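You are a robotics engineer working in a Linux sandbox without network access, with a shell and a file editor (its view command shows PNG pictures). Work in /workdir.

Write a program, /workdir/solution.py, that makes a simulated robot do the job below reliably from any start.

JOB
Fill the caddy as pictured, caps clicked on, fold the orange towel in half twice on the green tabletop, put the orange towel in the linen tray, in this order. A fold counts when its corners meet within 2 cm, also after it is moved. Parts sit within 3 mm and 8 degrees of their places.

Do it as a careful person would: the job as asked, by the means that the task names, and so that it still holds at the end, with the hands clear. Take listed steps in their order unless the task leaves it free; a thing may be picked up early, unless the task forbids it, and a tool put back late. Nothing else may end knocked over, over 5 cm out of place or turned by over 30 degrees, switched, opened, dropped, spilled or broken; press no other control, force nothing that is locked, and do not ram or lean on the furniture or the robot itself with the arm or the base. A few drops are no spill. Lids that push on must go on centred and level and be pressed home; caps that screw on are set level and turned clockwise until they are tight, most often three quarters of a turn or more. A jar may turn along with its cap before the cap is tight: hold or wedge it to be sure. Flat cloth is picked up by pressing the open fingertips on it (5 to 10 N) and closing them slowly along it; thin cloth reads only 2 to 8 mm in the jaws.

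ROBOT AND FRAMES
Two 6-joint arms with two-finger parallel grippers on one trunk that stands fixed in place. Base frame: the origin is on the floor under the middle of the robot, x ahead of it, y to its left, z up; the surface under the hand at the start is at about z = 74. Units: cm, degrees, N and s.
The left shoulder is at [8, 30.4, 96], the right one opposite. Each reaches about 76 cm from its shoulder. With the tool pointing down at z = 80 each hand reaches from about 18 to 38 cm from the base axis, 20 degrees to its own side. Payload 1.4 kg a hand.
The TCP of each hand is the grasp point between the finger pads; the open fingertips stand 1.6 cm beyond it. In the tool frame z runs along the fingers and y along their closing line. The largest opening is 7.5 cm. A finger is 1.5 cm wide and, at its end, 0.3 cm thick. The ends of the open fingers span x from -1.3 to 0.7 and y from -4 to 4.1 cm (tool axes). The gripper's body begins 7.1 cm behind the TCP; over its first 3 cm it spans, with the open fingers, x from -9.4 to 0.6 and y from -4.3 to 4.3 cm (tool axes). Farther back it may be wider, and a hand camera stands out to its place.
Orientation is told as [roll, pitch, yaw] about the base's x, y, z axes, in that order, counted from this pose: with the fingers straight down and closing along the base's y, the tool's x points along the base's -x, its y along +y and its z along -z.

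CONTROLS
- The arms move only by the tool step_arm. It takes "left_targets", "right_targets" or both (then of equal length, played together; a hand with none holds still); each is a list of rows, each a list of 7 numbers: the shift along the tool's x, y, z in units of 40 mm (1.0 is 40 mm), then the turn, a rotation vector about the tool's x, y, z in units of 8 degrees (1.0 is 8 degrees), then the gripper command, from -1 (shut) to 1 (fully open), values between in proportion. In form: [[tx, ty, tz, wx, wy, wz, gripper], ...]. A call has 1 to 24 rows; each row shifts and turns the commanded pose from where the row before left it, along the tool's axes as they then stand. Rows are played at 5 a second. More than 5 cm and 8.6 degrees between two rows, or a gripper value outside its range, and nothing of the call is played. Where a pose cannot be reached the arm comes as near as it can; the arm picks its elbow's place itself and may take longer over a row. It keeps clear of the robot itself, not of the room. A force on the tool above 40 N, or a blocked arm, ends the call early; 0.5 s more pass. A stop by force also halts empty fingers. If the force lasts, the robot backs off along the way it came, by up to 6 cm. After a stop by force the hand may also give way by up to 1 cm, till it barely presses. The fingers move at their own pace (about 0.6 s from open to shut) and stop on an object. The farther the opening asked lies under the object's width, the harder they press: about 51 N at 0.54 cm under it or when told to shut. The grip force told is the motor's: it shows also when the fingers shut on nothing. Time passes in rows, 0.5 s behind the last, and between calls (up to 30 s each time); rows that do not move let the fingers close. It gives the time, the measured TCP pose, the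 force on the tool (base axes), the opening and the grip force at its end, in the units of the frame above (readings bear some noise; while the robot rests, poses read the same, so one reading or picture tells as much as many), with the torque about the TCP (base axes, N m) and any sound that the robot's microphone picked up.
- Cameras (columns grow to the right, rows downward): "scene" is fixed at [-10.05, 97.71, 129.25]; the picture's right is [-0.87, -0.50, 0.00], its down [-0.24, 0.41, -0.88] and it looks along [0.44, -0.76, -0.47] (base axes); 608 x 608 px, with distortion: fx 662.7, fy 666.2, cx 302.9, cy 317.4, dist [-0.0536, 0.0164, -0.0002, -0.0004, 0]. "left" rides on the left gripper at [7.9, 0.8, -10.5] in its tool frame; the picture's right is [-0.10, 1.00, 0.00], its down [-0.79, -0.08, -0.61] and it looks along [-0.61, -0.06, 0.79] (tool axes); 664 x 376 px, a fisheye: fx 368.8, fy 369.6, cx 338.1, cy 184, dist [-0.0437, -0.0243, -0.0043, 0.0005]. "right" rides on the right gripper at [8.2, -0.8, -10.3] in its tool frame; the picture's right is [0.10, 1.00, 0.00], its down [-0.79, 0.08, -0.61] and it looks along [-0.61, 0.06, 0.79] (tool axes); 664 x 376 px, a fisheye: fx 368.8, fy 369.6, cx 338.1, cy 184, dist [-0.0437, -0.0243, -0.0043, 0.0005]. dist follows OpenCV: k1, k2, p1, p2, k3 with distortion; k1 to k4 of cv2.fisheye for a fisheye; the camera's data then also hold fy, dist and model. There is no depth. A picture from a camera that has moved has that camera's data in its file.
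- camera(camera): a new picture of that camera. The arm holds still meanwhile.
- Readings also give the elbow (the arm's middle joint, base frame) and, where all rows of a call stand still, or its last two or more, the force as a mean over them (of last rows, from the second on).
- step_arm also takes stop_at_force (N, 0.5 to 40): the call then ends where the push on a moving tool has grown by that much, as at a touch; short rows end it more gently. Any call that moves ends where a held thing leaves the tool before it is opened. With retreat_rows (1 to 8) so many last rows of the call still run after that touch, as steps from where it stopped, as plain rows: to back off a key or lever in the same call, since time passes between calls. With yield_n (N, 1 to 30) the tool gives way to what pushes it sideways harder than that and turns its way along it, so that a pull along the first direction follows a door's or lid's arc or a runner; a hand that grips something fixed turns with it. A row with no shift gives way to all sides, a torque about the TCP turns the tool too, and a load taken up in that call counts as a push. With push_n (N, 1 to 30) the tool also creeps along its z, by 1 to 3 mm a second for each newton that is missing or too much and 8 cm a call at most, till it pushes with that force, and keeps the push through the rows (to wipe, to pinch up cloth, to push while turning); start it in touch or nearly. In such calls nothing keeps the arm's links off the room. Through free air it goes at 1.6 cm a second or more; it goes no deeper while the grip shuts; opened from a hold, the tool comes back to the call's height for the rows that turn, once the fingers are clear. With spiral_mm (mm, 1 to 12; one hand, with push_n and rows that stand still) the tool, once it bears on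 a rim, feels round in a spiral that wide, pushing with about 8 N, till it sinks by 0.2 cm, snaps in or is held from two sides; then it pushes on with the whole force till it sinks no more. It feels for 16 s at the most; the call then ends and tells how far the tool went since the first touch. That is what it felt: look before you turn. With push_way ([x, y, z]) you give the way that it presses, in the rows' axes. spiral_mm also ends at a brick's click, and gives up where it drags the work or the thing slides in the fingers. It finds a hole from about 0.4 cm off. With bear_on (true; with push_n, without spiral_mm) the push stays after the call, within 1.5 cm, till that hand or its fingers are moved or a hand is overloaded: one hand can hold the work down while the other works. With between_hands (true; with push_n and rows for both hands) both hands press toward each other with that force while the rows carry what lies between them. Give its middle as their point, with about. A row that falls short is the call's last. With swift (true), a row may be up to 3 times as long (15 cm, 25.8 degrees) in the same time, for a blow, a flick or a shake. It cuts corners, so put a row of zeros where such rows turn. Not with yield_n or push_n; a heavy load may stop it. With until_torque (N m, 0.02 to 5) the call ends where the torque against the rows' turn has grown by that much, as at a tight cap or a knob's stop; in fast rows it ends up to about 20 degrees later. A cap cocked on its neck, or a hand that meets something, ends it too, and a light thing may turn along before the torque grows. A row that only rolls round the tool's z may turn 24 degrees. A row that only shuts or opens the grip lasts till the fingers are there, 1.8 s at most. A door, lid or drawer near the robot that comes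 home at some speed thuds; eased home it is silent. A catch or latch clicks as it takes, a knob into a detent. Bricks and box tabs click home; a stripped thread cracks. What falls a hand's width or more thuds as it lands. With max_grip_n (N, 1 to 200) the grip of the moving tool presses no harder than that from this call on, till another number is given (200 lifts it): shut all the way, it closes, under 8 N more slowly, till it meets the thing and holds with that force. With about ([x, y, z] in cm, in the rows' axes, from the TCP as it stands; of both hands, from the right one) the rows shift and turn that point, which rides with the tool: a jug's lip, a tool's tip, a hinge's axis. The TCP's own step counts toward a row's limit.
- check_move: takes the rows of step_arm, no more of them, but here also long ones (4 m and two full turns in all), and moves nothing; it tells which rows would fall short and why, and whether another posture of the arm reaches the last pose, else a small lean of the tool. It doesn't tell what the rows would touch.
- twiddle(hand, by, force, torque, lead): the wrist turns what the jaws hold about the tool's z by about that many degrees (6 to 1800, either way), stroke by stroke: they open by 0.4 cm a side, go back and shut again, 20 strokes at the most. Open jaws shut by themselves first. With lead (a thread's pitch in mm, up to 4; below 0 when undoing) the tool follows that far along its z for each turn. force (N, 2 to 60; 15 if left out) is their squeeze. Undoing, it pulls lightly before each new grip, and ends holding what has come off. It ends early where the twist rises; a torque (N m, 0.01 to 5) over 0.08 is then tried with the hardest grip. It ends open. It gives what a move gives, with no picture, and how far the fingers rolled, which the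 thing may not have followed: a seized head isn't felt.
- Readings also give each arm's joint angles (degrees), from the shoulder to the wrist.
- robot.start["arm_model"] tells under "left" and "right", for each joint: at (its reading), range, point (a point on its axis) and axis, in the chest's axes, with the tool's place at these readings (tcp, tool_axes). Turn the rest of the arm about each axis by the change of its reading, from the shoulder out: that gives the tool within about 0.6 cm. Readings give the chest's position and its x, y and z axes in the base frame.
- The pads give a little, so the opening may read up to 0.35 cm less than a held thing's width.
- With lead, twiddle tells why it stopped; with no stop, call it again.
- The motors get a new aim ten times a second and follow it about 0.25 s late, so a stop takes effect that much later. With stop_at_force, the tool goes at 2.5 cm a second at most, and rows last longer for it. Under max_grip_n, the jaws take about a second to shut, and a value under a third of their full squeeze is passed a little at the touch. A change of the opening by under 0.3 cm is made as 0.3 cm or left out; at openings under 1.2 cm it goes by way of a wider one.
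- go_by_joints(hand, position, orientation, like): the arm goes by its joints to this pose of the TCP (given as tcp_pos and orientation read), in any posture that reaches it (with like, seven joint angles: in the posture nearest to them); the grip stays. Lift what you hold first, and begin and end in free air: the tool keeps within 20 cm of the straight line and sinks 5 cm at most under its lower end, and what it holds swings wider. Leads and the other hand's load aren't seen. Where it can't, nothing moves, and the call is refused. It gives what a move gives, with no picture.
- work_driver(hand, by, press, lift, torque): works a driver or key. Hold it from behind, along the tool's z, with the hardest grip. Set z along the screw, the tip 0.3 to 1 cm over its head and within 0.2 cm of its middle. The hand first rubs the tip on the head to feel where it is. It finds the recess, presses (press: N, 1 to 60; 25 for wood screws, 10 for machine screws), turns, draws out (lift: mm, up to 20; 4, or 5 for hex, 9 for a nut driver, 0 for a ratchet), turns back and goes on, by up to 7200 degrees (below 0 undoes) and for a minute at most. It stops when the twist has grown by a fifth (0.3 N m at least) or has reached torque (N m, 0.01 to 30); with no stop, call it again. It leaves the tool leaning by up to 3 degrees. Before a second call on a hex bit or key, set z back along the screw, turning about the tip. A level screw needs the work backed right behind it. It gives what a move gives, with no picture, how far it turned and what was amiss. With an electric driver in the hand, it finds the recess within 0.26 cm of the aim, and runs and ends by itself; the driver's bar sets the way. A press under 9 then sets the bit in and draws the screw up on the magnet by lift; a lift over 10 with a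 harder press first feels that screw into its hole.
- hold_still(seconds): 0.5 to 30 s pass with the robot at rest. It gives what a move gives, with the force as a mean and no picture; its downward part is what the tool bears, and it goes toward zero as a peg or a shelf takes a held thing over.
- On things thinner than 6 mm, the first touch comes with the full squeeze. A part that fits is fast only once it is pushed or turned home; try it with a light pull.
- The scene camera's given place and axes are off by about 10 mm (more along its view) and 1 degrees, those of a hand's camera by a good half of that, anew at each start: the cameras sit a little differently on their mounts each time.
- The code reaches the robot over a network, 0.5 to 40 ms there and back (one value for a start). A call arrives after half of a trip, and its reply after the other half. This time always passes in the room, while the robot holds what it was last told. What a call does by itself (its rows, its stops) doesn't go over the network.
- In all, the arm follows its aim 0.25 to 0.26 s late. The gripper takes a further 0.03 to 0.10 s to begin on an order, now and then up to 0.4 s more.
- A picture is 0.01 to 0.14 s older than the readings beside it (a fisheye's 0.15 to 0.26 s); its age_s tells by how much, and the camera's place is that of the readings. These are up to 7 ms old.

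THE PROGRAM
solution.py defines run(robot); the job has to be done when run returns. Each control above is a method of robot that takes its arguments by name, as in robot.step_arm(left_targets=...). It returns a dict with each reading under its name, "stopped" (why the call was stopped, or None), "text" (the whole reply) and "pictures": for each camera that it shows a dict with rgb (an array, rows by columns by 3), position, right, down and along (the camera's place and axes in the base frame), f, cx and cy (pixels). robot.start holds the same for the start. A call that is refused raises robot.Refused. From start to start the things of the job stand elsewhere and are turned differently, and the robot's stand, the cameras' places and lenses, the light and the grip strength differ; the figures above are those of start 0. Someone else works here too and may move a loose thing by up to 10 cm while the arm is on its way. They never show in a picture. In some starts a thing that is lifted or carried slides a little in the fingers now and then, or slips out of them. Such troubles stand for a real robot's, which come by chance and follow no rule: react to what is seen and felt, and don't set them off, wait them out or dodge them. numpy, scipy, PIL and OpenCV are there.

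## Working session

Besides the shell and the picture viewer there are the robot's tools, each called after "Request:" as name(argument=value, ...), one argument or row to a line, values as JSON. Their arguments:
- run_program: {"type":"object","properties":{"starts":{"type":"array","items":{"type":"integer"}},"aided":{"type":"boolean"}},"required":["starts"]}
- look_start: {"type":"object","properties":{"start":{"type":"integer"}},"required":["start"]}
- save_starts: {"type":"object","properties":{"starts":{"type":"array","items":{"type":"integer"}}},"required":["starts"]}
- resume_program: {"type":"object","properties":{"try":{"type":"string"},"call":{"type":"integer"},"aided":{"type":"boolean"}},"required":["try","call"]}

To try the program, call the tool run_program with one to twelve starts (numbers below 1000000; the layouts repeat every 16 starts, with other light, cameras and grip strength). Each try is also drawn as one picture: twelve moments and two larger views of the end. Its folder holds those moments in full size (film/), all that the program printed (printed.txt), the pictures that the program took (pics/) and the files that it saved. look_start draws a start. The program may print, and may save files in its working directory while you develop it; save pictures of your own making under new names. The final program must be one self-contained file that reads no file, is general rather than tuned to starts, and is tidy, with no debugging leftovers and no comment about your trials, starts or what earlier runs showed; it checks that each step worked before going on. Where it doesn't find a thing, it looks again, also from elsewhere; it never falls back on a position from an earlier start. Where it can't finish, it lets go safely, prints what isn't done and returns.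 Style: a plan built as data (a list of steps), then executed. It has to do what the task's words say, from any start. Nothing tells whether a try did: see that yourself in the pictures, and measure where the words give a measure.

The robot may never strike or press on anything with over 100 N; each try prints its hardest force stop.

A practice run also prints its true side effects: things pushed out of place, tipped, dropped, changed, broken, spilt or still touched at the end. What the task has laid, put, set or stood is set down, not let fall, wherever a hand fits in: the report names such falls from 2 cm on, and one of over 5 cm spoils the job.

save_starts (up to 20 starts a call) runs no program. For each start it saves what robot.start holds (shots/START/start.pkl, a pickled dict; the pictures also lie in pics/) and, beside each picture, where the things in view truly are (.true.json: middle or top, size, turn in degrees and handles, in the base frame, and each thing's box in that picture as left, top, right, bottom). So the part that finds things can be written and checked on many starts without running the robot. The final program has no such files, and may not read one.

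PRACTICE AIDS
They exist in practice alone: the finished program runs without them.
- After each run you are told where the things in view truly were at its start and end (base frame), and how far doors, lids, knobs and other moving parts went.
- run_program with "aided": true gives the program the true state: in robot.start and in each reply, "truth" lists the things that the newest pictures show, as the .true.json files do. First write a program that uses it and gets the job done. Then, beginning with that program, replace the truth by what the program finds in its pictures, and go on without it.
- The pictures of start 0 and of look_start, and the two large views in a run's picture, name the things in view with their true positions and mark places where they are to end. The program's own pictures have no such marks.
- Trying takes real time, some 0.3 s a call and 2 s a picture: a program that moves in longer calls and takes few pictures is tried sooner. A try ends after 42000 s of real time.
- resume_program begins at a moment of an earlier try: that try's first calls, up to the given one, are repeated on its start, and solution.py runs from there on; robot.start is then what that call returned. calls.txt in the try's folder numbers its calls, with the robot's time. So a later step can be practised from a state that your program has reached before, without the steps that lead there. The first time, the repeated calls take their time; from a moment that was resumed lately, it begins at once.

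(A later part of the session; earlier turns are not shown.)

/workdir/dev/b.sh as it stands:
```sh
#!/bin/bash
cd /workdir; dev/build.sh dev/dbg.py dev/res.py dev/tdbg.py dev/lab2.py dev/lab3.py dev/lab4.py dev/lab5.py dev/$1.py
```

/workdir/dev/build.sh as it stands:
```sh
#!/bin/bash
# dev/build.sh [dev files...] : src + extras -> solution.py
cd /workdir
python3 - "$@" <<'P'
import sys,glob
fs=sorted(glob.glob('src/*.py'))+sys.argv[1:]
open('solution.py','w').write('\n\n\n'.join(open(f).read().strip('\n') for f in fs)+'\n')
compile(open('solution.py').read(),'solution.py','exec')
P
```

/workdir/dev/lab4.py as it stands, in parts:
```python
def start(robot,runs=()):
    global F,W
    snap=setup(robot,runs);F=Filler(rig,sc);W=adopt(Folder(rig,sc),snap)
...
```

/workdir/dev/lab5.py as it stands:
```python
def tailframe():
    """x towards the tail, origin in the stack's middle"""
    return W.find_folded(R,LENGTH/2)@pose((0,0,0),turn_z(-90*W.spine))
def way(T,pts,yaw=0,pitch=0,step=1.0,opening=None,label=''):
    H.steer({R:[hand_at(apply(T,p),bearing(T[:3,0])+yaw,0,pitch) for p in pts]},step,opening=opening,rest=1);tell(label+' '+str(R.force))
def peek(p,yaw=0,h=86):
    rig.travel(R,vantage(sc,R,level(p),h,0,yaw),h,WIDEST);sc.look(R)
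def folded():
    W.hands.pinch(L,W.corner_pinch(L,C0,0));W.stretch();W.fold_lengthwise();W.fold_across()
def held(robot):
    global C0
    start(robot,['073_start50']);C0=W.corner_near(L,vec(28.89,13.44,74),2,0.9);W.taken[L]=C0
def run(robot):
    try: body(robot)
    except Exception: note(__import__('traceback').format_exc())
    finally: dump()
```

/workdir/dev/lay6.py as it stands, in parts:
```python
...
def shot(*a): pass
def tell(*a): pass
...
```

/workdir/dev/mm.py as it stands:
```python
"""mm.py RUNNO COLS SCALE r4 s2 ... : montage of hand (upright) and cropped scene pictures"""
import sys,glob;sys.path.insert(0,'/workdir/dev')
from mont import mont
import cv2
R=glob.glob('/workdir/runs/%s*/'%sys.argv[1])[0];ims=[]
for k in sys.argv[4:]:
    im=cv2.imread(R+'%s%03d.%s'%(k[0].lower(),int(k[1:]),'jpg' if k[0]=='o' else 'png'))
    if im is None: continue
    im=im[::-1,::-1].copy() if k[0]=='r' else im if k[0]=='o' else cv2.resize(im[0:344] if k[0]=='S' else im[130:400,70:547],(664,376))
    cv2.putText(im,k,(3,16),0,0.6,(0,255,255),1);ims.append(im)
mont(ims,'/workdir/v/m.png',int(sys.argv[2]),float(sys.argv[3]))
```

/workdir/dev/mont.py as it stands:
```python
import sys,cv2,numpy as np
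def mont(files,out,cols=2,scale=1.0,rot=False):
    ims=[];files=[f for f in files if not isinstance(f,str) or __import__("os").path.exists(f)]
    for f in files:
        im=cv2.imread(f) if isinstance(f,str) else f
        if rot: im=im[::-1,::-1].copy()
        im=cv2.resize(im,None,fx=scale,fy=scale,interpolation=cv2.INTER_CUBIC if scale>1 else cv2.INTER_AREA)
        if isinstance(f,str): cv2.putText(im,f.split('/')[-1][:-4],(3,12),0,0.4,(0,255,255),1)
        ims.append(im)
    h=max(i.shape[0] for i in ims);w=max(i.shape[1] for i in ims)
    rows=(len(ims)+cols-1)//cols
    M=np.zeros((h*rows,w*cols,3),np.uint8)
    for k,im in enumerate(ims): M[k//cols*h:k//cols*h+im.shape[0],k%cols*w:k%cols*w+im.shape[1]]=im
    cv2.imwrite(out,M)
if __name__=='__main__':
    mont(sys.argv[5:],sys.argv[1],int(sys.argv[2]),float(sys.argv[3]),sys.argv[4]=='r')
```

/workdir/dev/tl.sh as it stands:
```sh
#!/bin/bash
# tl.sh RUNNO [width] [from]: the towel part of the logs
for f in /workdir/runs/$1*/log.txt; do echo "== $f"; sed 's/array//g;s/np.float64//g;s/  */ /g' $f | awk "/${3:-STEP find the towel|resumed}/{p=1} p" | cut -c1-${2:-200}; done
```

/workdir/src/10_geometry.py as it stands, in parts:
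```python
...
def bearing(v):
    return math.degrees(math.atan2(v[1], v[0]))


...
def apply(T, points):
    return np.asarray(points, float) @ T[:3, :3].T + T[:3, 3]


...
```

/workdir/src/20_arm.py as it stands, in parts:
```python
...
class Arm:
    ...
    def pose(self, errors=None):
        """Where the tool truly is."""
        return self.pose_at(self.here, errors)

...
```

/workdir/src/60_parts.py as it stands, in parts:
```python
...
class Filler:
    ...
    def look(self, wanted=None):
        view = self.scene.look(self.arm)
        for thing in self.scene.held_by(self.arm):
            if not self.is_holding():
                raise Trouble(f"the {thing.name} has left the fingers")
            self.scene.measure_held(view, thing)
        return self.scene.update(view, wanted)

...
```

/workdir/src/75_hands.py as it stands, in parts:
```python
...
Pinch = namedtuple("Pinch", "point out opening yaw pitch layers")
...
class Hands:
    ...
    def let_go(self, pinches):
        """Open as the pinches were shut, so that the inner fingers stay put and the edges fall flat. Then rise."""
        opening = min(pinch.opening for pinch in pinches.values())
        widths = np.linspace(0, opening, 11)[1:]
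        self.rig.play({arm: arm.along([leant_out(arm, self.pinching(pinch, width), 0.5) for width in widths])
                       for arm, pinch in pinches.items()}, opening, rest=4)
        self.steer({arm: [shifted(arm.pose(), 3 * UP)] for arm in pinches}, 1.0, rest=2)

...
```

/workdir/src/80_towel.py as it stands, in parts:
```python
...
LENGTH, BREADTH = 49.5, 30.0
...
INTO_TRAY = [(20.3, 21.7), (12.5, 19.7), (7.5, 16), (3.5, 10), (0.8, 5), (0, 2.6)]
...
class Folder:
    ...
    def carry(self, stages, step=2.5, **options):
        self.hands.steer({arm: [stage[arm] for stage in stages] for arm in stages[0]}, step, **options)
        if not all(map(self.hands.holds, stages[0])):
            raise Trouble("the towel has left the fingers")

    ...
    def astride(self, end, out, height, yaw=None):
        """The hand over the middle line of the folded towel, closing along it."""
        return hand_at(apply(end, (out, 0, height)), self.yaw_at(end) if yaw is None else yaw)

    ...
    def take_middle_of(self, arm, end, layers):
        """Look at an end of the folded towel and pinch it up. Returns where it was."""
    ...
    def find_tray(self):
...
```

Request:
resume_program(
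  try="073_start50",
  call=486,
  aided=true,
)

```text
start 50: the program ran to its end; ended at 1090 s after 101 calls; force stops 0; side effects: kit basket is still touched; picture: runs/074_start50/film.png
truly, at the start (base frame, cm): shampoo bottle middle [30.0, 36.7, 79.1], turned -24.0 degrees; shower gel bottle middle [41.6, -1.2, 79.1], turned 56.0 degrees; conditioner bottle middle [23.8, 22.1, 79.1], turned -7.0 degrees; tooth mug middle [32.0, 49.7, 77.5], turned -137.0 degrees; guest soap middle [34.2, 7.7, 75.1], turned 158.0 degrees; small nail brush middle [37.7, 32.1, 75.2], turned 124.0 degrees; shower coin middle [45.4, 11.8, 75.8], turned -110.0 degrees; blue bottle cap middle [33.5, 42.7, 75.0], turned -45.0 degrees; green bottle cap middle [35.9, 16.7, 75.0], turned -14.0 degrees; pink bottle cap middle [27.6, 28.6, 75.0], turned 55.0 degrees; orange towel middle [43.0, -15.5, 76.2], its own corners [[39.0, -11.4, 74.2], [54.1, -17.4, 74.3], [50.9, -25.7, 75.2], [30.7, -9.9, 74.3]], 25% lying open; green tabletop top [52.0, -11.0, 74.0], turned 90.0 degrees; kit basket top [50.5, -45.3, 74.4], turned -84.0 degrees; token holder middle [45.6, 11.7, 74.7], turned -110.0 degrees; shower caddy middle [50.0, 26.5, 75.7], turned -90.0 degrees; leaflet middle [70.8, 21.8, 87.3], turned -82.0 degrees
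truly, at the end (base frame, cm): shampoo bottle middle [53.2, 33.7, 79.9], turned -34.0 degrees; shower gel bottle middle [53.2, 27.6, 79.9], turned 86.0 degrees; conditioner bottle middle [53.3, 21.3, 79.9], turned -9.0 degrees; tooth mug middle [46.9, 34.3, 78.3], turned -156.0 degrees; guest soap middle [46.8, 28.2, 75.9], turned -90.0 degrees; small nail brush middle [46.8, 21.5, 76.1], turned -90.0 degrees; shower coin middle [53.4, 16.8, 76.1], turned -90.0 degrees; blue bottle cap middle [53.2, 33.7, 84.9], turned -6.0 degrees; green bottle cap middle [53.2, 27.6, 84.9], turned -4.0 degrees; pink bottle cap middle [53.3, 21.3, 84.9], turned 95.0 degrees; orange towel middle [53.0, -47.4, 75.9], its own corners [[64.4, -53.8, 74.7], [64.5, -54.1, 77.2], [66.7, -51.7, 75.4], [64.8, -51.0, 75.3]], 26% lying open; green tabletop top [52.0, -11.0, 74.0], turned 90.0 degrees; linen tray middle [53.0, -46.9, 76.2], turned -84.0 degrees; token holder middle [41.6, 43.2, 74.7], turned -110.0 degrees; shower caddy middle [49.9, 26.5, 75.7], turned -90.0 degrees
```

```bash
cd /workdir; dev/tl.sh 074 230 | sed 's/sides.* R /R /'; ls runs/074_start50/*.png | wc -l;  python3 dev/mm.py 074 3 0.8 r12 r13 r14 r19 r20 r21 r22 r23 r24
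```

```text
== /workdir/runs/074_start50/log.txt
 [-1 c0] resumed 073_start50 137 0.024494897427828358
 [0 c487] corners left [28.89 13.44] [([28.6, 13.4], 94, 0.21, -44)]
 [0 c487] pinched left [32.38 11.86] -91 0 0.42
 [0 c487] span 49.808348568088455 46.916284570111365
 [0 c487] s0 hang 43.7 18.1 77.8 | 50.5 -30.7 76.9 | 49.4 -30.5 104.0 | 41.9 17.0 103.7 R 49.9 -29.5 103.6 0.42
 [0 c487] s1 back 40.7 16.5 74.3 | 49.3 -31.8 74.3 | 38.4 -33.0 81.3 | 31.9 14.6 80.9 R 39.0 -32.0 80.9 0.42
 [1 c500] corners left [39.47 16.98] [([40.3, 17.0], 94, 0.36, -123)]
 [2 c501] corners right [ 48.07 -31.77] [([49.9, -31.2], 89, 0.16, 145)]
 [3 c503] corners left [40.31 17.03] [([40.3, 17.1], 95, 0.37, -123)]
 [4 c504] corners right [ 49.88 -31.24] [([50.0, -31.3], 89, 0.16, 144)]
 [6 c507] there 41.1 16.3 74.6 | 49.4 -31.7 74.3 | 45.6 -31.8 76.3 | 37.5 15.8 75.7 R 46.1 -30.7 75.8 0.42
 [6 c507] s2 folded 41.2 16.6 74.3 | 49.3 -31.9 74.3 | 48.4 -32.5 75.2 | 41.7 16.1 75.8 R 49.2 -31.0 78.9 5.97
 [7 c513] rectangle [38.77 -8.5 74. ] [ 0.15 -0.99 0. ] (52.638160233075325, 16.338759491731455) 0.8130414616494663
 [8 c515] end right [ 42.43 -32.98] 66 34 [([-0.22, 0.01, 0.1 ]), ([7.6 , 7.63, 7.66])]
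 [8 c515] pinched right [ 41.77 -27.73] 8 0 0.8
 [9 c523] end right [35.12 15.98] 61 34 [([-0.83, -0.75, -0.7 ]), ([-7.22, -7.18, -6.98])]
 [10 c525] end right [34.91 15.19] 60 34 [([-0.03, 0.01, 0.05]), ([-7.83, -7.76, -7.44])]
 [10 c525] s3 across 40.8 15.4 74.3 | 42.4 14.7 77.2 | 41.4 16.2 75.6 | 41.6 15.0 75.1 R 35.2 13.8 80.2 6.54
 [11 c532] rectangle [37.76 3.34 74. ] [ 0.17 -0.99 0. ] (27.038523123601706, 18.167923394259784) 0.8107137301569183
 [12 c534] [ -9.4 -12.6 -1.3] 40.8 15.4 74.3 | 42.4 14.7 77.2 | 41.4 16.2 75.6 | 41.6 15.0 75.1 R 37.8 11.4 81.7 7.37
 [12 c534] pat [-5.4 -7.1 3.7] 41.0 15.6 74.3 | 42.6 14.9 77.1 | 41.6 16.4 75.6 | 41.7 15.2 75.0 R 37.7 11.3 76.2 7.37
 [12 c534] up [ 9.7 12.9 -0.2] 41.0 15.6 74.3 | 42.5 14.9 77.1 | 41.6 16.4 75.6 | 41.7 15.1 75.0 R 37.8 11.2 78.8 7.37
 [12 c534] stroke [-4.4 -7.6 2.1] 40.7 27.8 74.3 | 42.1 27.0 77.1 | 41.3 28.5 75.6 | 41.3 27.3 75.0 R 37.3 13.8 76.7 7.37
 [12 c534] up [-3.1 -4.6 -1. ] 40.7 27.8 74.3 | 42.1 27.0 77.1 | 41.3 28.5 75.6 | 41.3 27.3 75.0 R 37.3 14.8 79.6 7.37
 [14 c544] tray [ 51.55 -53.45] 6.666640373414053 [50.2, -54.2, 76.2]
 [14 c544] tray wall 0.3
 [15 c551] tray [ 51.12 -45.04] 7.022065211072444 [50.0, -45.8, 76.2]
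 [16 c553] rectangle [36.18 17.45 74. ] [ 0.06 -1. 0. ] (27.247421046763808, 18.48326827264673) 0.8617584679277391
 [18 c557] end right [36.95 5.1 ] 61 34 [([0.53, 0.85, 1.26]), ([7.2 , 7.39, 7.8 ])]
 [18 c557] pinched right [36.56 9.53] 4 0 1.03
 [18 c557] spine 40.0 28.7 74.3 | 41.4 28.0 77.1 | 40.6 29.5 75.6 | 40.7 28.3 75.0 R 36.7 9.7 76.4 1.03
 [18 c557] s4 over 63.6 -52.6 80.9 | 67.6 -53.7 86.1 | 66.2 -51.8 82.5 | 63.9 -50.2 81.8 R 64.2 -45.2 103.1 0.87
 [18 c557] s5 in tray 61.2 -52.7 74.7 | 61.3 -53.0 77.2 | 63.6 -50.7 75.4 | 61.7 -50.0 75.3 R 41.9 -48.7 79.4 5.47
 [19 c574] lying [-12.9 -12.48 0. ] [14.21 6.66 0. ]
 [20 c576] [1.7 0.9 0.8] 61.2 -52.7 74.7 | 61.3 -53.0 77.2 | 63.6 -50.7 75.4 | 61.7 -50.0 75.3 R 36.8 -45.8 82.4 7.3
 [20 c576] down [ 0.7 -0.1 1.9] 61.2 -52.7 74.7 | 61.3 -53.0 77.2 | 63.6 -50.7 75.4 | 61.7 -50.0 75.3 R 36.8 -45.9 75.0 7.3
 [20 c576] push -10.5 [ 2.1 -1.5 1.5] 62.9 -52.6 74.7 | 63.0 -52.9 77.2 | 65.2 -50.6 75.4 | 63.3 -49.9 75.3 R 40.1 -45.4 74.9 7.3
 [20 c576] push -9.5 [-3.5 1.3 1.6] 64.1 -52.6 74.7 | 64.2 -52.9 77.2 | 66.4 -50.6 75.4 | 64.5 -49.9 75.3 R 42.3 -45.5 74.9 7.3
 [20 c576] push -8.5 [-3.3 0.6 1.1] 64.1 -52.7 74.7 | 64.2 -52.9 77.2 | 66.4 -50.6 75.4 | 64.5 -49.9 75.3 R 42.4 -45.3 75.0 7.3
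 [20 c576] off [ 0.5 1.1 -2.8] 63.9 -52.7 74.7 | 64.0 -53.0 77.2 | 66.2 -50.6 75.4 | 64.3 -49.9 75.3 R 39.4 -45.9 82.1 7.3
 [21 c584] [ 8.7 -2.5 0.8] 63.9 -52.7 74.7 | 64.0 -53.0 77.2 | 66.2 -50.6 75.4 | 64.3 -49.9 75.3 R 53.0 -35.7 82.6 7.3
 [21 c584] down [ 5.8 -4.1 16.6] 63.9 -52.7 74.7 | 64.0 -53.0 77.2 | 66.2 -50.6 75.4 | 64.3 -49.9 75.3 R 52.9 -35.6 78.5 7.3
 [21 c584] ASTRAY [] [([-0.73, 4.61, 3.48, -7.24, 2.18, 1.48])]
 [21 c584] Traceback (most recent call last):
 File "solution.py", line 2734, in run
 try: body(robot)
 ~~~~^^^^^^^
 File "solution.py", line 2749, in body
 for y in (6,5,4): way(T,[(3,y,1.0)],-90,-25,label='push %s'%y)
 ~~~^^^^^^^^^^^^^^^^^^^^^^^^^^^^^^^^^^^^^^^^^
 File "solution.py", line 2725, in way
 H.steer({R:[hand_at(apply(T,p),bearing(T[:3,0])+yaw,0,pitch) for p in pts]},step,opening=opening,rest=1);tell(label+' '+str(R.force))
 ~~~~~~~^^^^^^^^^^^^^^^^^^^^^^^^^^^^^^^^^^^^^^^^^^^^^^^^^^^^^^^^^^^^^^^^^^^^^^^^^^^^^^^^^^^^^^^^^^^^^^^^^
 File "solution.py", line 1911, in steer
 self.rig.play(paths, **options)
 ~~~~~~~~~~~~~^^^^^^^^^^^^^^^^^^
 File "solution.py", line 431, in play
 self.send(rows, **options)
 ~~~~~~~~~^^^^^^^^^^^^^^^^^
 File "solution.py", line 414, in send
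 raise Stopped(reply["stopped"] or "the arm did not follow")
<run_path>.Stopped: the arm did not follow

29[ WARN:0@0.086] global loadsave.cpp:275 findDecoder imread_('/workdir/runs/074_start50/r022.png'): can't open/read file: check file path/integrity
[ WARN:0@0.087] global loadsave.cpp:275 findDecoder imread_('/workdir/runs/074_start50/r023.png'): can't open/read file: check file path/integrity
[ WARN:0@0.087] global loadsave.cpp:275 findDecoder imread_('/workdir/runs/074_start50/r024.png'): can't open/read file: check file path/integrity
```

View /workdir/v/m.png

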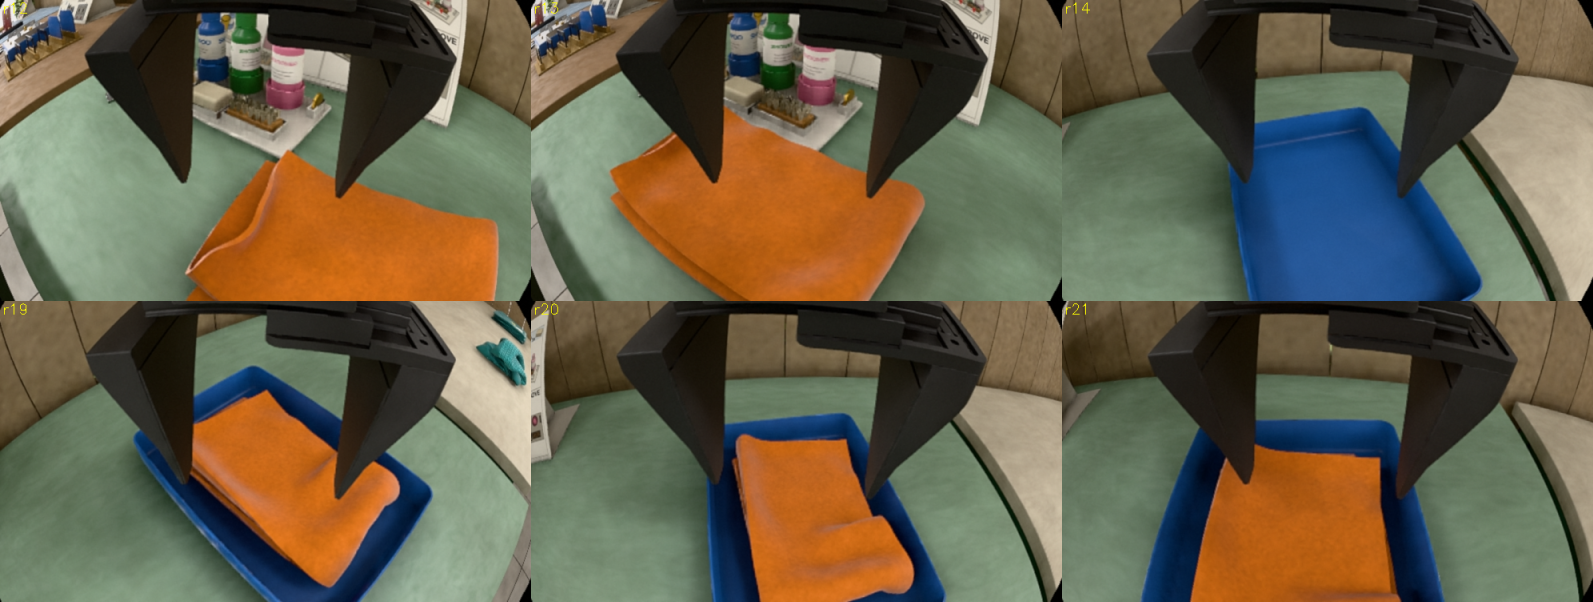

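```bash
cd /workdir; cat > dev/e43.py <<'E'
def body(robot):
    start(robot,['074_start50'])
    T=tailframe()
    way(T,[(10.5,0,8)],step=3,opening=0);way(T,[(10.5,0,1.9)],label='pat');way(T,[(10.5,0,6)],label='up');peek(apply(T,(11,-3,0)),20)
    way(T,[(10.5,-5.5,7)],step=3,opening=0);way(T,[(10.5,-5.5,1.9)],label='pat');way(T,[(10.5,-5.5,6)],label='up');peek(apply(T,(11,-3,0)),20)
    arm=R;tray=W.find_tray();end=W.take_middle_of(arm,T@pose((LENGTH/4,0,0)),3.4);tell('tail');sc.look(R)
    W.carry([{arm: W.astride(end, *stage)} for stage in ((-7, 8), (-12, 16), (-18, 23), (-19, 29))], 1.5, hinged=True);shot('hang');sc.look(R)
    yaw = bearing(tray[:3, 0]) - 90
    goal = tray @ pose((7.7, 0, 0.4))
    W.carry([{arm: W.astride(goal, -INTO_TRAY[0][0], 29, yaw)}], 1.5, hinged=True, rest=6);shot("over")
    W.carry([{arm: W.astride(goal, -short, height, yaw)} for short, height in INTO_TRAY], 1.2, hinged=True);tell('down');sc.look(R)
    H.let_go({arm: Pinch(apply(goal, (0, 0, 2.0)), goal[:3, 0], 6.5, yaw, 0, 2)});tell('let go');sc.look(R)
    peek(apply(tray,(4,0,0)),-40,88)
E
dev/b.sh e43
```

```text
(no output)
```

Request:
resume_program(
  try="074_start50",
  call=532,
  aided=true,
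)

```text
start 50: the program ran to its end; ended at 1042 s after 37 calls; force stops 0; side effects: none; picture: runs/075_start50/film.png
truly, at the start (base frame, cm): shampoo bottle middle [30.0, 36.7, 79.1], turned -24.0 degrees; shower gel bottle middle [41.6, -1.2, 79.1], turned 56.0 degrees; conditioner bottle middle [23.8, 22.1, 79.1], turned -7.0 degrees; tooth mug middle [32.0, 49.7, 77.5], turned -137.0 degrees; guest soap middle [34.2, 7.7, 75.1], turned 158.0 degrees; small nail brush middle [37.7, 32.1, 75.2], turned 124.0 degrees; shower coin middle [45.4, 11.8, 75.8], turned -110.0 degrees; blue bottle cap middle [33.5, 42.7, 75.0], turned -45.0 degrees; green bottle cap middle [35.9, 16.7, 75.0], turned -14.0 degrees; pink bottle cap middle [27.6, 28.6, 75.0], turned 55.0 degrees; orange towel middle [43.0, -15.5, 76.2], its own corners [[39.0, -11.4, 74.2], [54.1, -17.4, 74.3], [50.9, -25.7, 75.2], [30.7, -9.9, 74.3]], 25% lying open; green tabletop top [52.0, -11.0, 74.0], turned 90.0 degrees; kit basket top [50.5, -45.3, 74.4], turned -84.0 degrees; token holder middle [45.6, 11.7, 74.7], turned -110.0 degrees; shower caddy middle [50.0, 26.5, 75.7], turned -90.0 degrees; leaflet middle [70.8, 21.8, 87.3], turned -82.0 degrees
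truly, at the end (base frame, cm): shampoo bottle middle [53.2, 33.7, 79.9], turned -34.0 degrees; shower gel bottle middle [53.2, 27.6, 79.9], turned 86.0 degrees; conditioner bottle middle [53.3, 21.3, 79.9], turned -9.0 degrees; tooth mug middle [46.9, 34.3, 78.3], turned -156.0 degrees; guest soap middle [46.8, 28.2, 75.9], turned -90.0 degrees; small nail brush middle [46.8, 21.5, 76.1], turned -90.0 degrees; shower coin middle [53.4, 16.8, 76.1], turned -90.0 degrees; blue bottle cap middle [53.2, 33.7, 84.9], turned -6.0 degrees; green bottle cap middle [53.2, 27.6, 84.9], turned -4.0 degrees; pink bottle cap middle [53.3, 21.3, 84.9], turned 95.0 degrees; orange towel middle [53.8, -52.4, 75.9], its own corners [[65.4, -55.3, 76.4], [64.3, -60.4, 75.9], [65.7, -59.4, 76.6], [65.5, -57.1, 76.5]], 25% lying open; green tabletop top [52.0, -11.0, 74.0], turned 90.0 degrees; kit basket top [50.2, -54.2, 74.4], turned -84.0 degrees; linen tray middle [50.2, -54.2, 76.2], turned -84.0 degrees; token holder middle [41.6, 43.2, 74.7], turned -110.0 degrees; shower caddy middle [49.9, 26.5, 75.7], turned -90.0 degrees
```

```bash
cd /workdir; dev/tl.sh 075 230 | sed 's/sides.* R /R /'; python3 dev/mm.py 075 3 0.8 r1 r2 r4 r5 r6 r7 r8 r9 s0 2>/dev/null
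```

```text
== /workdir/runs/075_start50/log.txt
 [-1 c0] resumed 074_start50 11 0.014142135623732219
 [0 c534] rectangle [37.76 3.41 74. ] [ 0.17 -0.99 0. ] (27.179325873163442, 18.15384318375819) 0.8071393562700503
 [0 c534] [-5.8 -8.3 -0.4] 40.8 15.4 74.3 | 42.4 14.7 77.2 | 41.4 16.2 75.6 | 41.6 15.0 75.1 R 35.9 13.9 82.2 0.0
 [0 c534] pat [-2.2 -2.3 2.7] 40.9 15.4 74.3 | 42.4 14.9 76.9 | 41.4 16.3 75.7 | 41.6 15.0 75.1 R 35.7 13.7 75.9 0.0
 [0 c534] up [ 1.1 2.3 -1. ] 40.9 15.4 74.3 | 42.5 14.8 76.9 | 41.5 16.2 75.6 | 41.6 15.0 75.0 R 35.8 13.2 79.5 0.0
 [1 c539] [-1.1 -1. 0.1] 40.9 15.4 74.3 | 42.5 14.8 76.9 | 41.5 16.2 75.6 | 41.6 15.0 75.0 R 41.3 14.9 81.2 0.0
 [1 c539] pat [-4.2 -4.6 1. ] 40.8 15.3 74.2 | 42.5 14.7 75.1 | 41.4 16.1 74.5 | 41.5 14.9 74.3 R 41.4 14.5 75.9 0.0
 [1 c539] up [ 2.7 3.1 -0.6] 40.9 15.2 74.3 | 42.6 14.8 76.5 | 41.5 16.0 75.5 | 41.6 14.8 75.0 R 41.0 14.2 79.8 0.0
 [4 c548] end right [35.67 15.61] 61 35 [([-0.01, 0.31, 0.41]), ([-8.06, -7.66, -7.32])]
 [4 c548] pinched right [36.67 10.72] 10 -30 0.8
 [4 c548] tail 38.7 15.0 74.5 | 42.0 15.5 78.6 | 40.0 15.9 77.8 | 39.8 14.7 75.1 R 36.6 11.5 76.4 0.8
 [5 c554] s0 hang 41.0 0.4 102.4 | 47.2 -3.7 101.6 | 43.6 -1.3 104.1 | 42.2 -0.7 103.1 R 39.4 -3.7 102.2 0.8
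 [6 c558] s1 over 42.6 -57.8 102.6 | 37.8 -63.8 102.5 | 40.9 -61.2 103.9 | 42.2 -58.4 103.4 R 39.5 -55.2 102.9 0.76
 [6 c558] down 62.8 -56.3 78.0 | 59.3 -62.1 78.1 | 61.1 -59.3 79.8 | 62.1 -56.9 79.0 R 59.6 -52.9 78.0 0.76
 [7 c564] let go 65.4 -55.3 76.4 | 64.3 -60.4 75.9 | 65.7 -59.4 76.6 | 65.5 -57.1 76.5 R 63.4 -52.9 81.2 6.46
```

View /workdir/v/m.png

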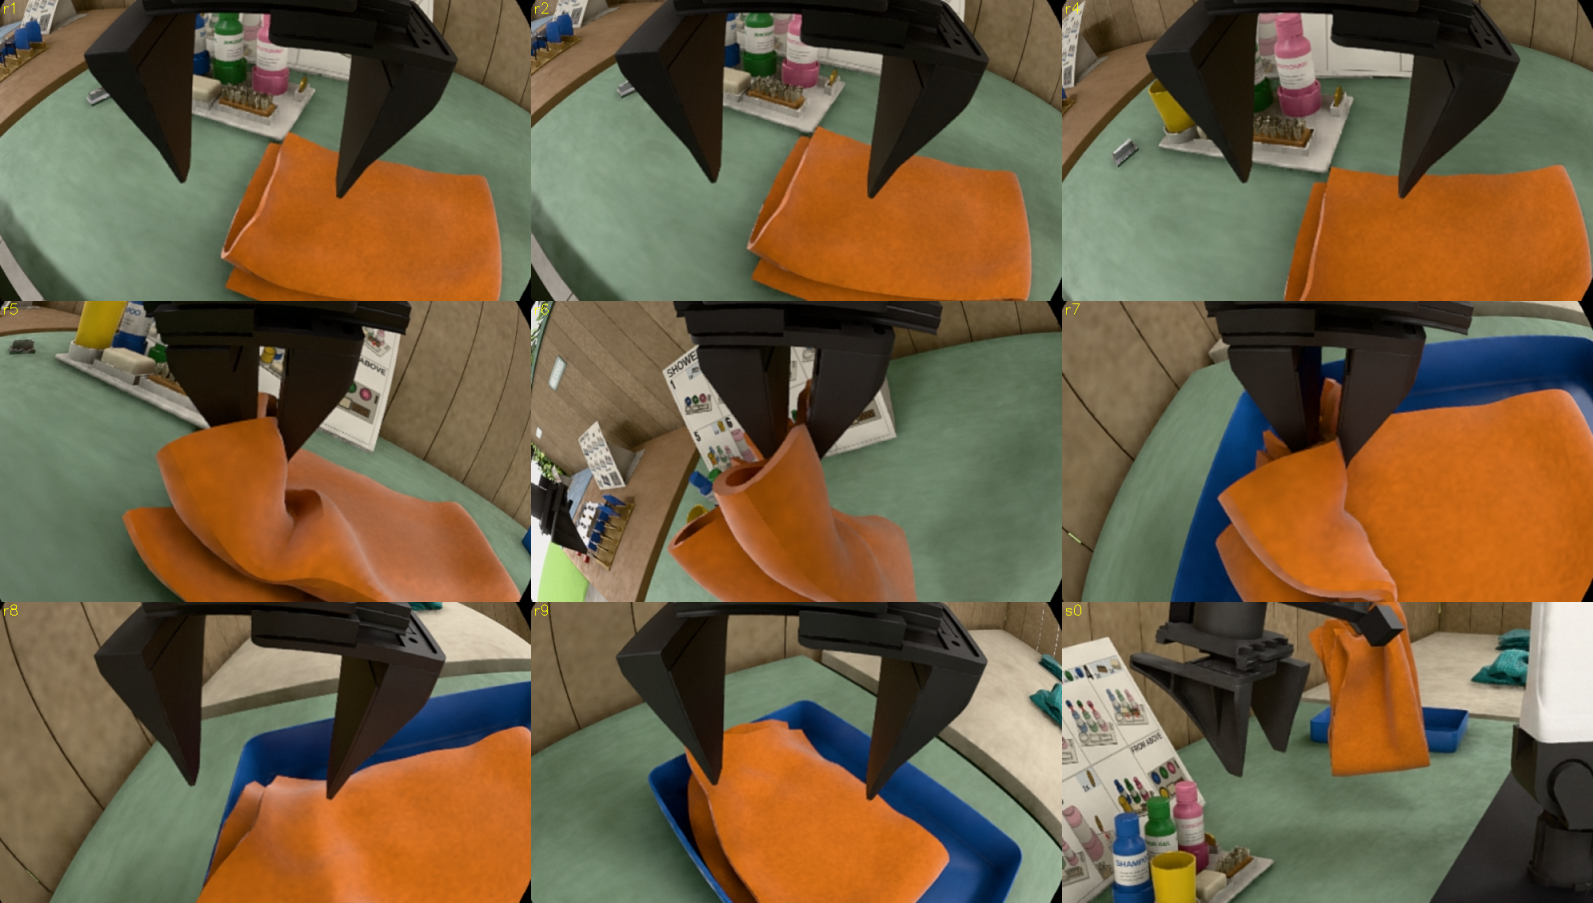

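```bash
cd /workdir; dev/tl.sh 069 200 | sed 's/sides.* R /R /' | tail -12; dev/tl.sh 068 200 | sed 's/sides.* R /R /' | tail -16; ls runs/069*/r*.png runs/047*/r*.png | wc -l; ls runs/069*/r*.png; ls runs/047*/r*.png; python3 dev/mm.py 069 3 0.8 r0 r1 r2 r3 r4 r5 2>/dev/null; cp v/m.png v/m1.png; python3 dev/mm.py 047 3 0.8 r0 r1 r2 r3 r4 r5 2>/dev/null; python3 -c "
import cv2,numpy as np
cv2.imwrite('v/m.png',np.vstack([cv2.imread('v/m1.png'),cv2.imread('v/m.png')]))"
```

```text
 [12 c481] V1 over out 10.8 15.2 14.3 11.3 | across 5.2 7.3 7.1 5.4 | z 5.5 11.3 8.7 7.0 | max 4.9 tip 12.1 0.0 27.8 0.81 roll 43
 [12 c481] a out 9.7 9.6 10.3 9.2 | across 7.2 7.0 6.9 7.1 | z 0.7 3.0 1.0 1.4 | max 1.1 tip 5.1 0.1 20.3 0.81 roll 21
 [12 c481] b out 9.7 9.1 10.5 9.1 | across 7.3 7.0 7.0 7.2 | z 0.7 2.6 1.7 1.3 | max 1.4 tip -0.0 0.1 15.5 0.81 roll 6
 [12 c481] end out 9.8 9.2 10.6 9.3 | across 7.2 7.1 7.0 7.1 | z 0.7 2.6 1.7 1.3 | max 1.4 tip -6.6 0.7 3.5 0.81 roll 1
 [13 c491] V2 over out 13.6 17.2 16.6 14.0 | across 5.6 6.8 6.7 5.6 | z 5.7 11.3 8.7 6.9 | max 3.8 tip 14.0 0.0 28.0 0.81 roll 47
 [13 c491] a out 17.2 18.8 19.2 17.5 | across 7.7 7.3 7.1 7.5 | z 4.1 5.7 3.3 4.9 | max 2.1 tip 11.9 0.3 22.2 0.81 roll 34
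 [13 c491] b out 17.6 15.9 17.8 17.6 | across 7.5 7.2 6.9 7.4 | z 4.2 6.5 5.5 4.9 | max 1.9 tip 5.4 0.1 20.5 0.81 roll 21
 [13 c491] end out 10.7 9.6 11.1 11.0 | across 7.2 6.6 6.3 6.9 | z 0.7 2.8 1.8 1.2 | max 1.6 tip -7.7 0.2 3.1 0.81 roll 1
 [14 c501] V3 over out 10.6 15.2 14.2 11.6 | across 4.8 6.2 5.8 4.8 | z 5.6 11.0 8.2 6.3 | max 4.8 tip 11.5 -0.3 28.1 0.81 roll 43
 [14 c501] a out 6.5 5.9 7.1 7.3 | across 7.1 6.8 6.6 6.4 | z 0.7 2.8 1.4 0.8 | max 1.4 tip 1.0 0.1 20.5 0.78 roll 13
 [14 c501] b out 6.8 5.5 7.1 7.4 | across 7.3 7.0 6.7 6.6 | z 0.7 2.4 1.7 1.1 | max 2.0 tip -4.4 0.6 16.3 0.78 roll 2
 [14 c501] end out 6.7 5.5 7.1 7.3 | across 7.3 7.0 6.7 6.5 | z 0.7 2.8 1.7 1.1 | max 1.9 tip -12.1 0.4 7.3 0.78 roll 0
 [0 c428] corners left [43. 18.] [([44.2, 17.3], 92, 0.23, -137)]
 [1 c429] corners right [ 43. -32.] [([44.2, -31.1], 103, 0.54, 145)]
 [2 c431] corners left [44.24 17.3 ] [([44.2, 17.4], 91, 0.15, -136)]
 [3 c432] corners right [ 44.23 -31.13] [([44.0, -31.0], 111, 0.51, 143)]
 [5 c435] there 44.3 17.8 74.4 | 43.9 -30.9 75.6 | 40.8 -31.1 75.9 | 41.0 17.2 77.9 R 40.6 -30.4 75.9 0.41
 [5 c435] s2 folded 44.3 17.9 74.3 | 44.1 -31.1 75.1 | 44.8 -30.3 75.8 | 44.8 18.8 74.6 R 43.7 -31.4 78.8 6.0
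 [8 c443] end right [ 36.47 -31.79] 60 33 [([0.24, 0.33, 0.37]), ([8.51, 8.71, 8.99])]
 [8 c443] pinched [('right', ([ 37.7 , -26.83]), 0, 0, 0.99)] [1.16]
 [9 c451] end right [36.74 18.21] 61 34 [([-1.09, -0.89, -0.77]), ([-8.5 , -8.38, -8.26])]
 [10 c453] end right [37.62 17.32] 61 34 [([-0.17, -0.01, 0.14]), ([-7.55, -7.42, -7.11])]
 [10 c453] s3 across 44.4 17.1 74.3 | 43.9 17.2 76.4 | 44.7 18.1 75.3 | 44.7 17.9 74.7 R 37.4 15.9 79.1 6.47
 [12 c463] end right [37.4 -7.19] 60 34 [([-0.06, 0.12, 0.26]), ([8.11, 8.41, 8.55])]
 [12 c463] pinched [('right', ([38.34, -2.02]), 0, 0, 0.87)] [0.9]
 [12 c463] spine 44.2 17.0 74.3 | 43.7 17.0 76.3 | 44.5 17.9 75.3 | 44.5 17.8 74.7 R 38.4 -2.2 76.0 0.87
 [12 c463] s4 over 61.1 -46.0 80.8 | 67.5 -47.1 86.5 | 66.5 -47.2 83.9 | 61.7 -46.0 81.8 R 61.0 -43.4 103.2 0.81
 [12 c463] s5 in tray 61.0 -49.5 74.7 | 63.2 -47.5 76.6 | 64.6 -47.0 74.7 | 61.9 -48.2 75.1 R 40.7 -50.4 88.2 6.53
20
runs/069_start36/r000.png
runs/069_start36/r001.png
runs/069_start36/r002.png
runs/069_start36/r003.png
runs/069_start36/r004.png
runs/069_start36/r005.png
runs/069_start36/r006.png
runs/069_start36/r007.png
runs/069_start36/r008.png
runs/069_start36/r009.png
runs/069_start36/r010.png
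runs/069_start36/r011.png
runs/069_start36/r012.png
runs/069_start36/r013.png
runs/069_start36/r014.png
runs/069_start36/r015.png
runs/047_start5/r000.png
runs/047_start5/r001.png
runs/047_start5/r002.png
runs/047_start5/r003.png
```

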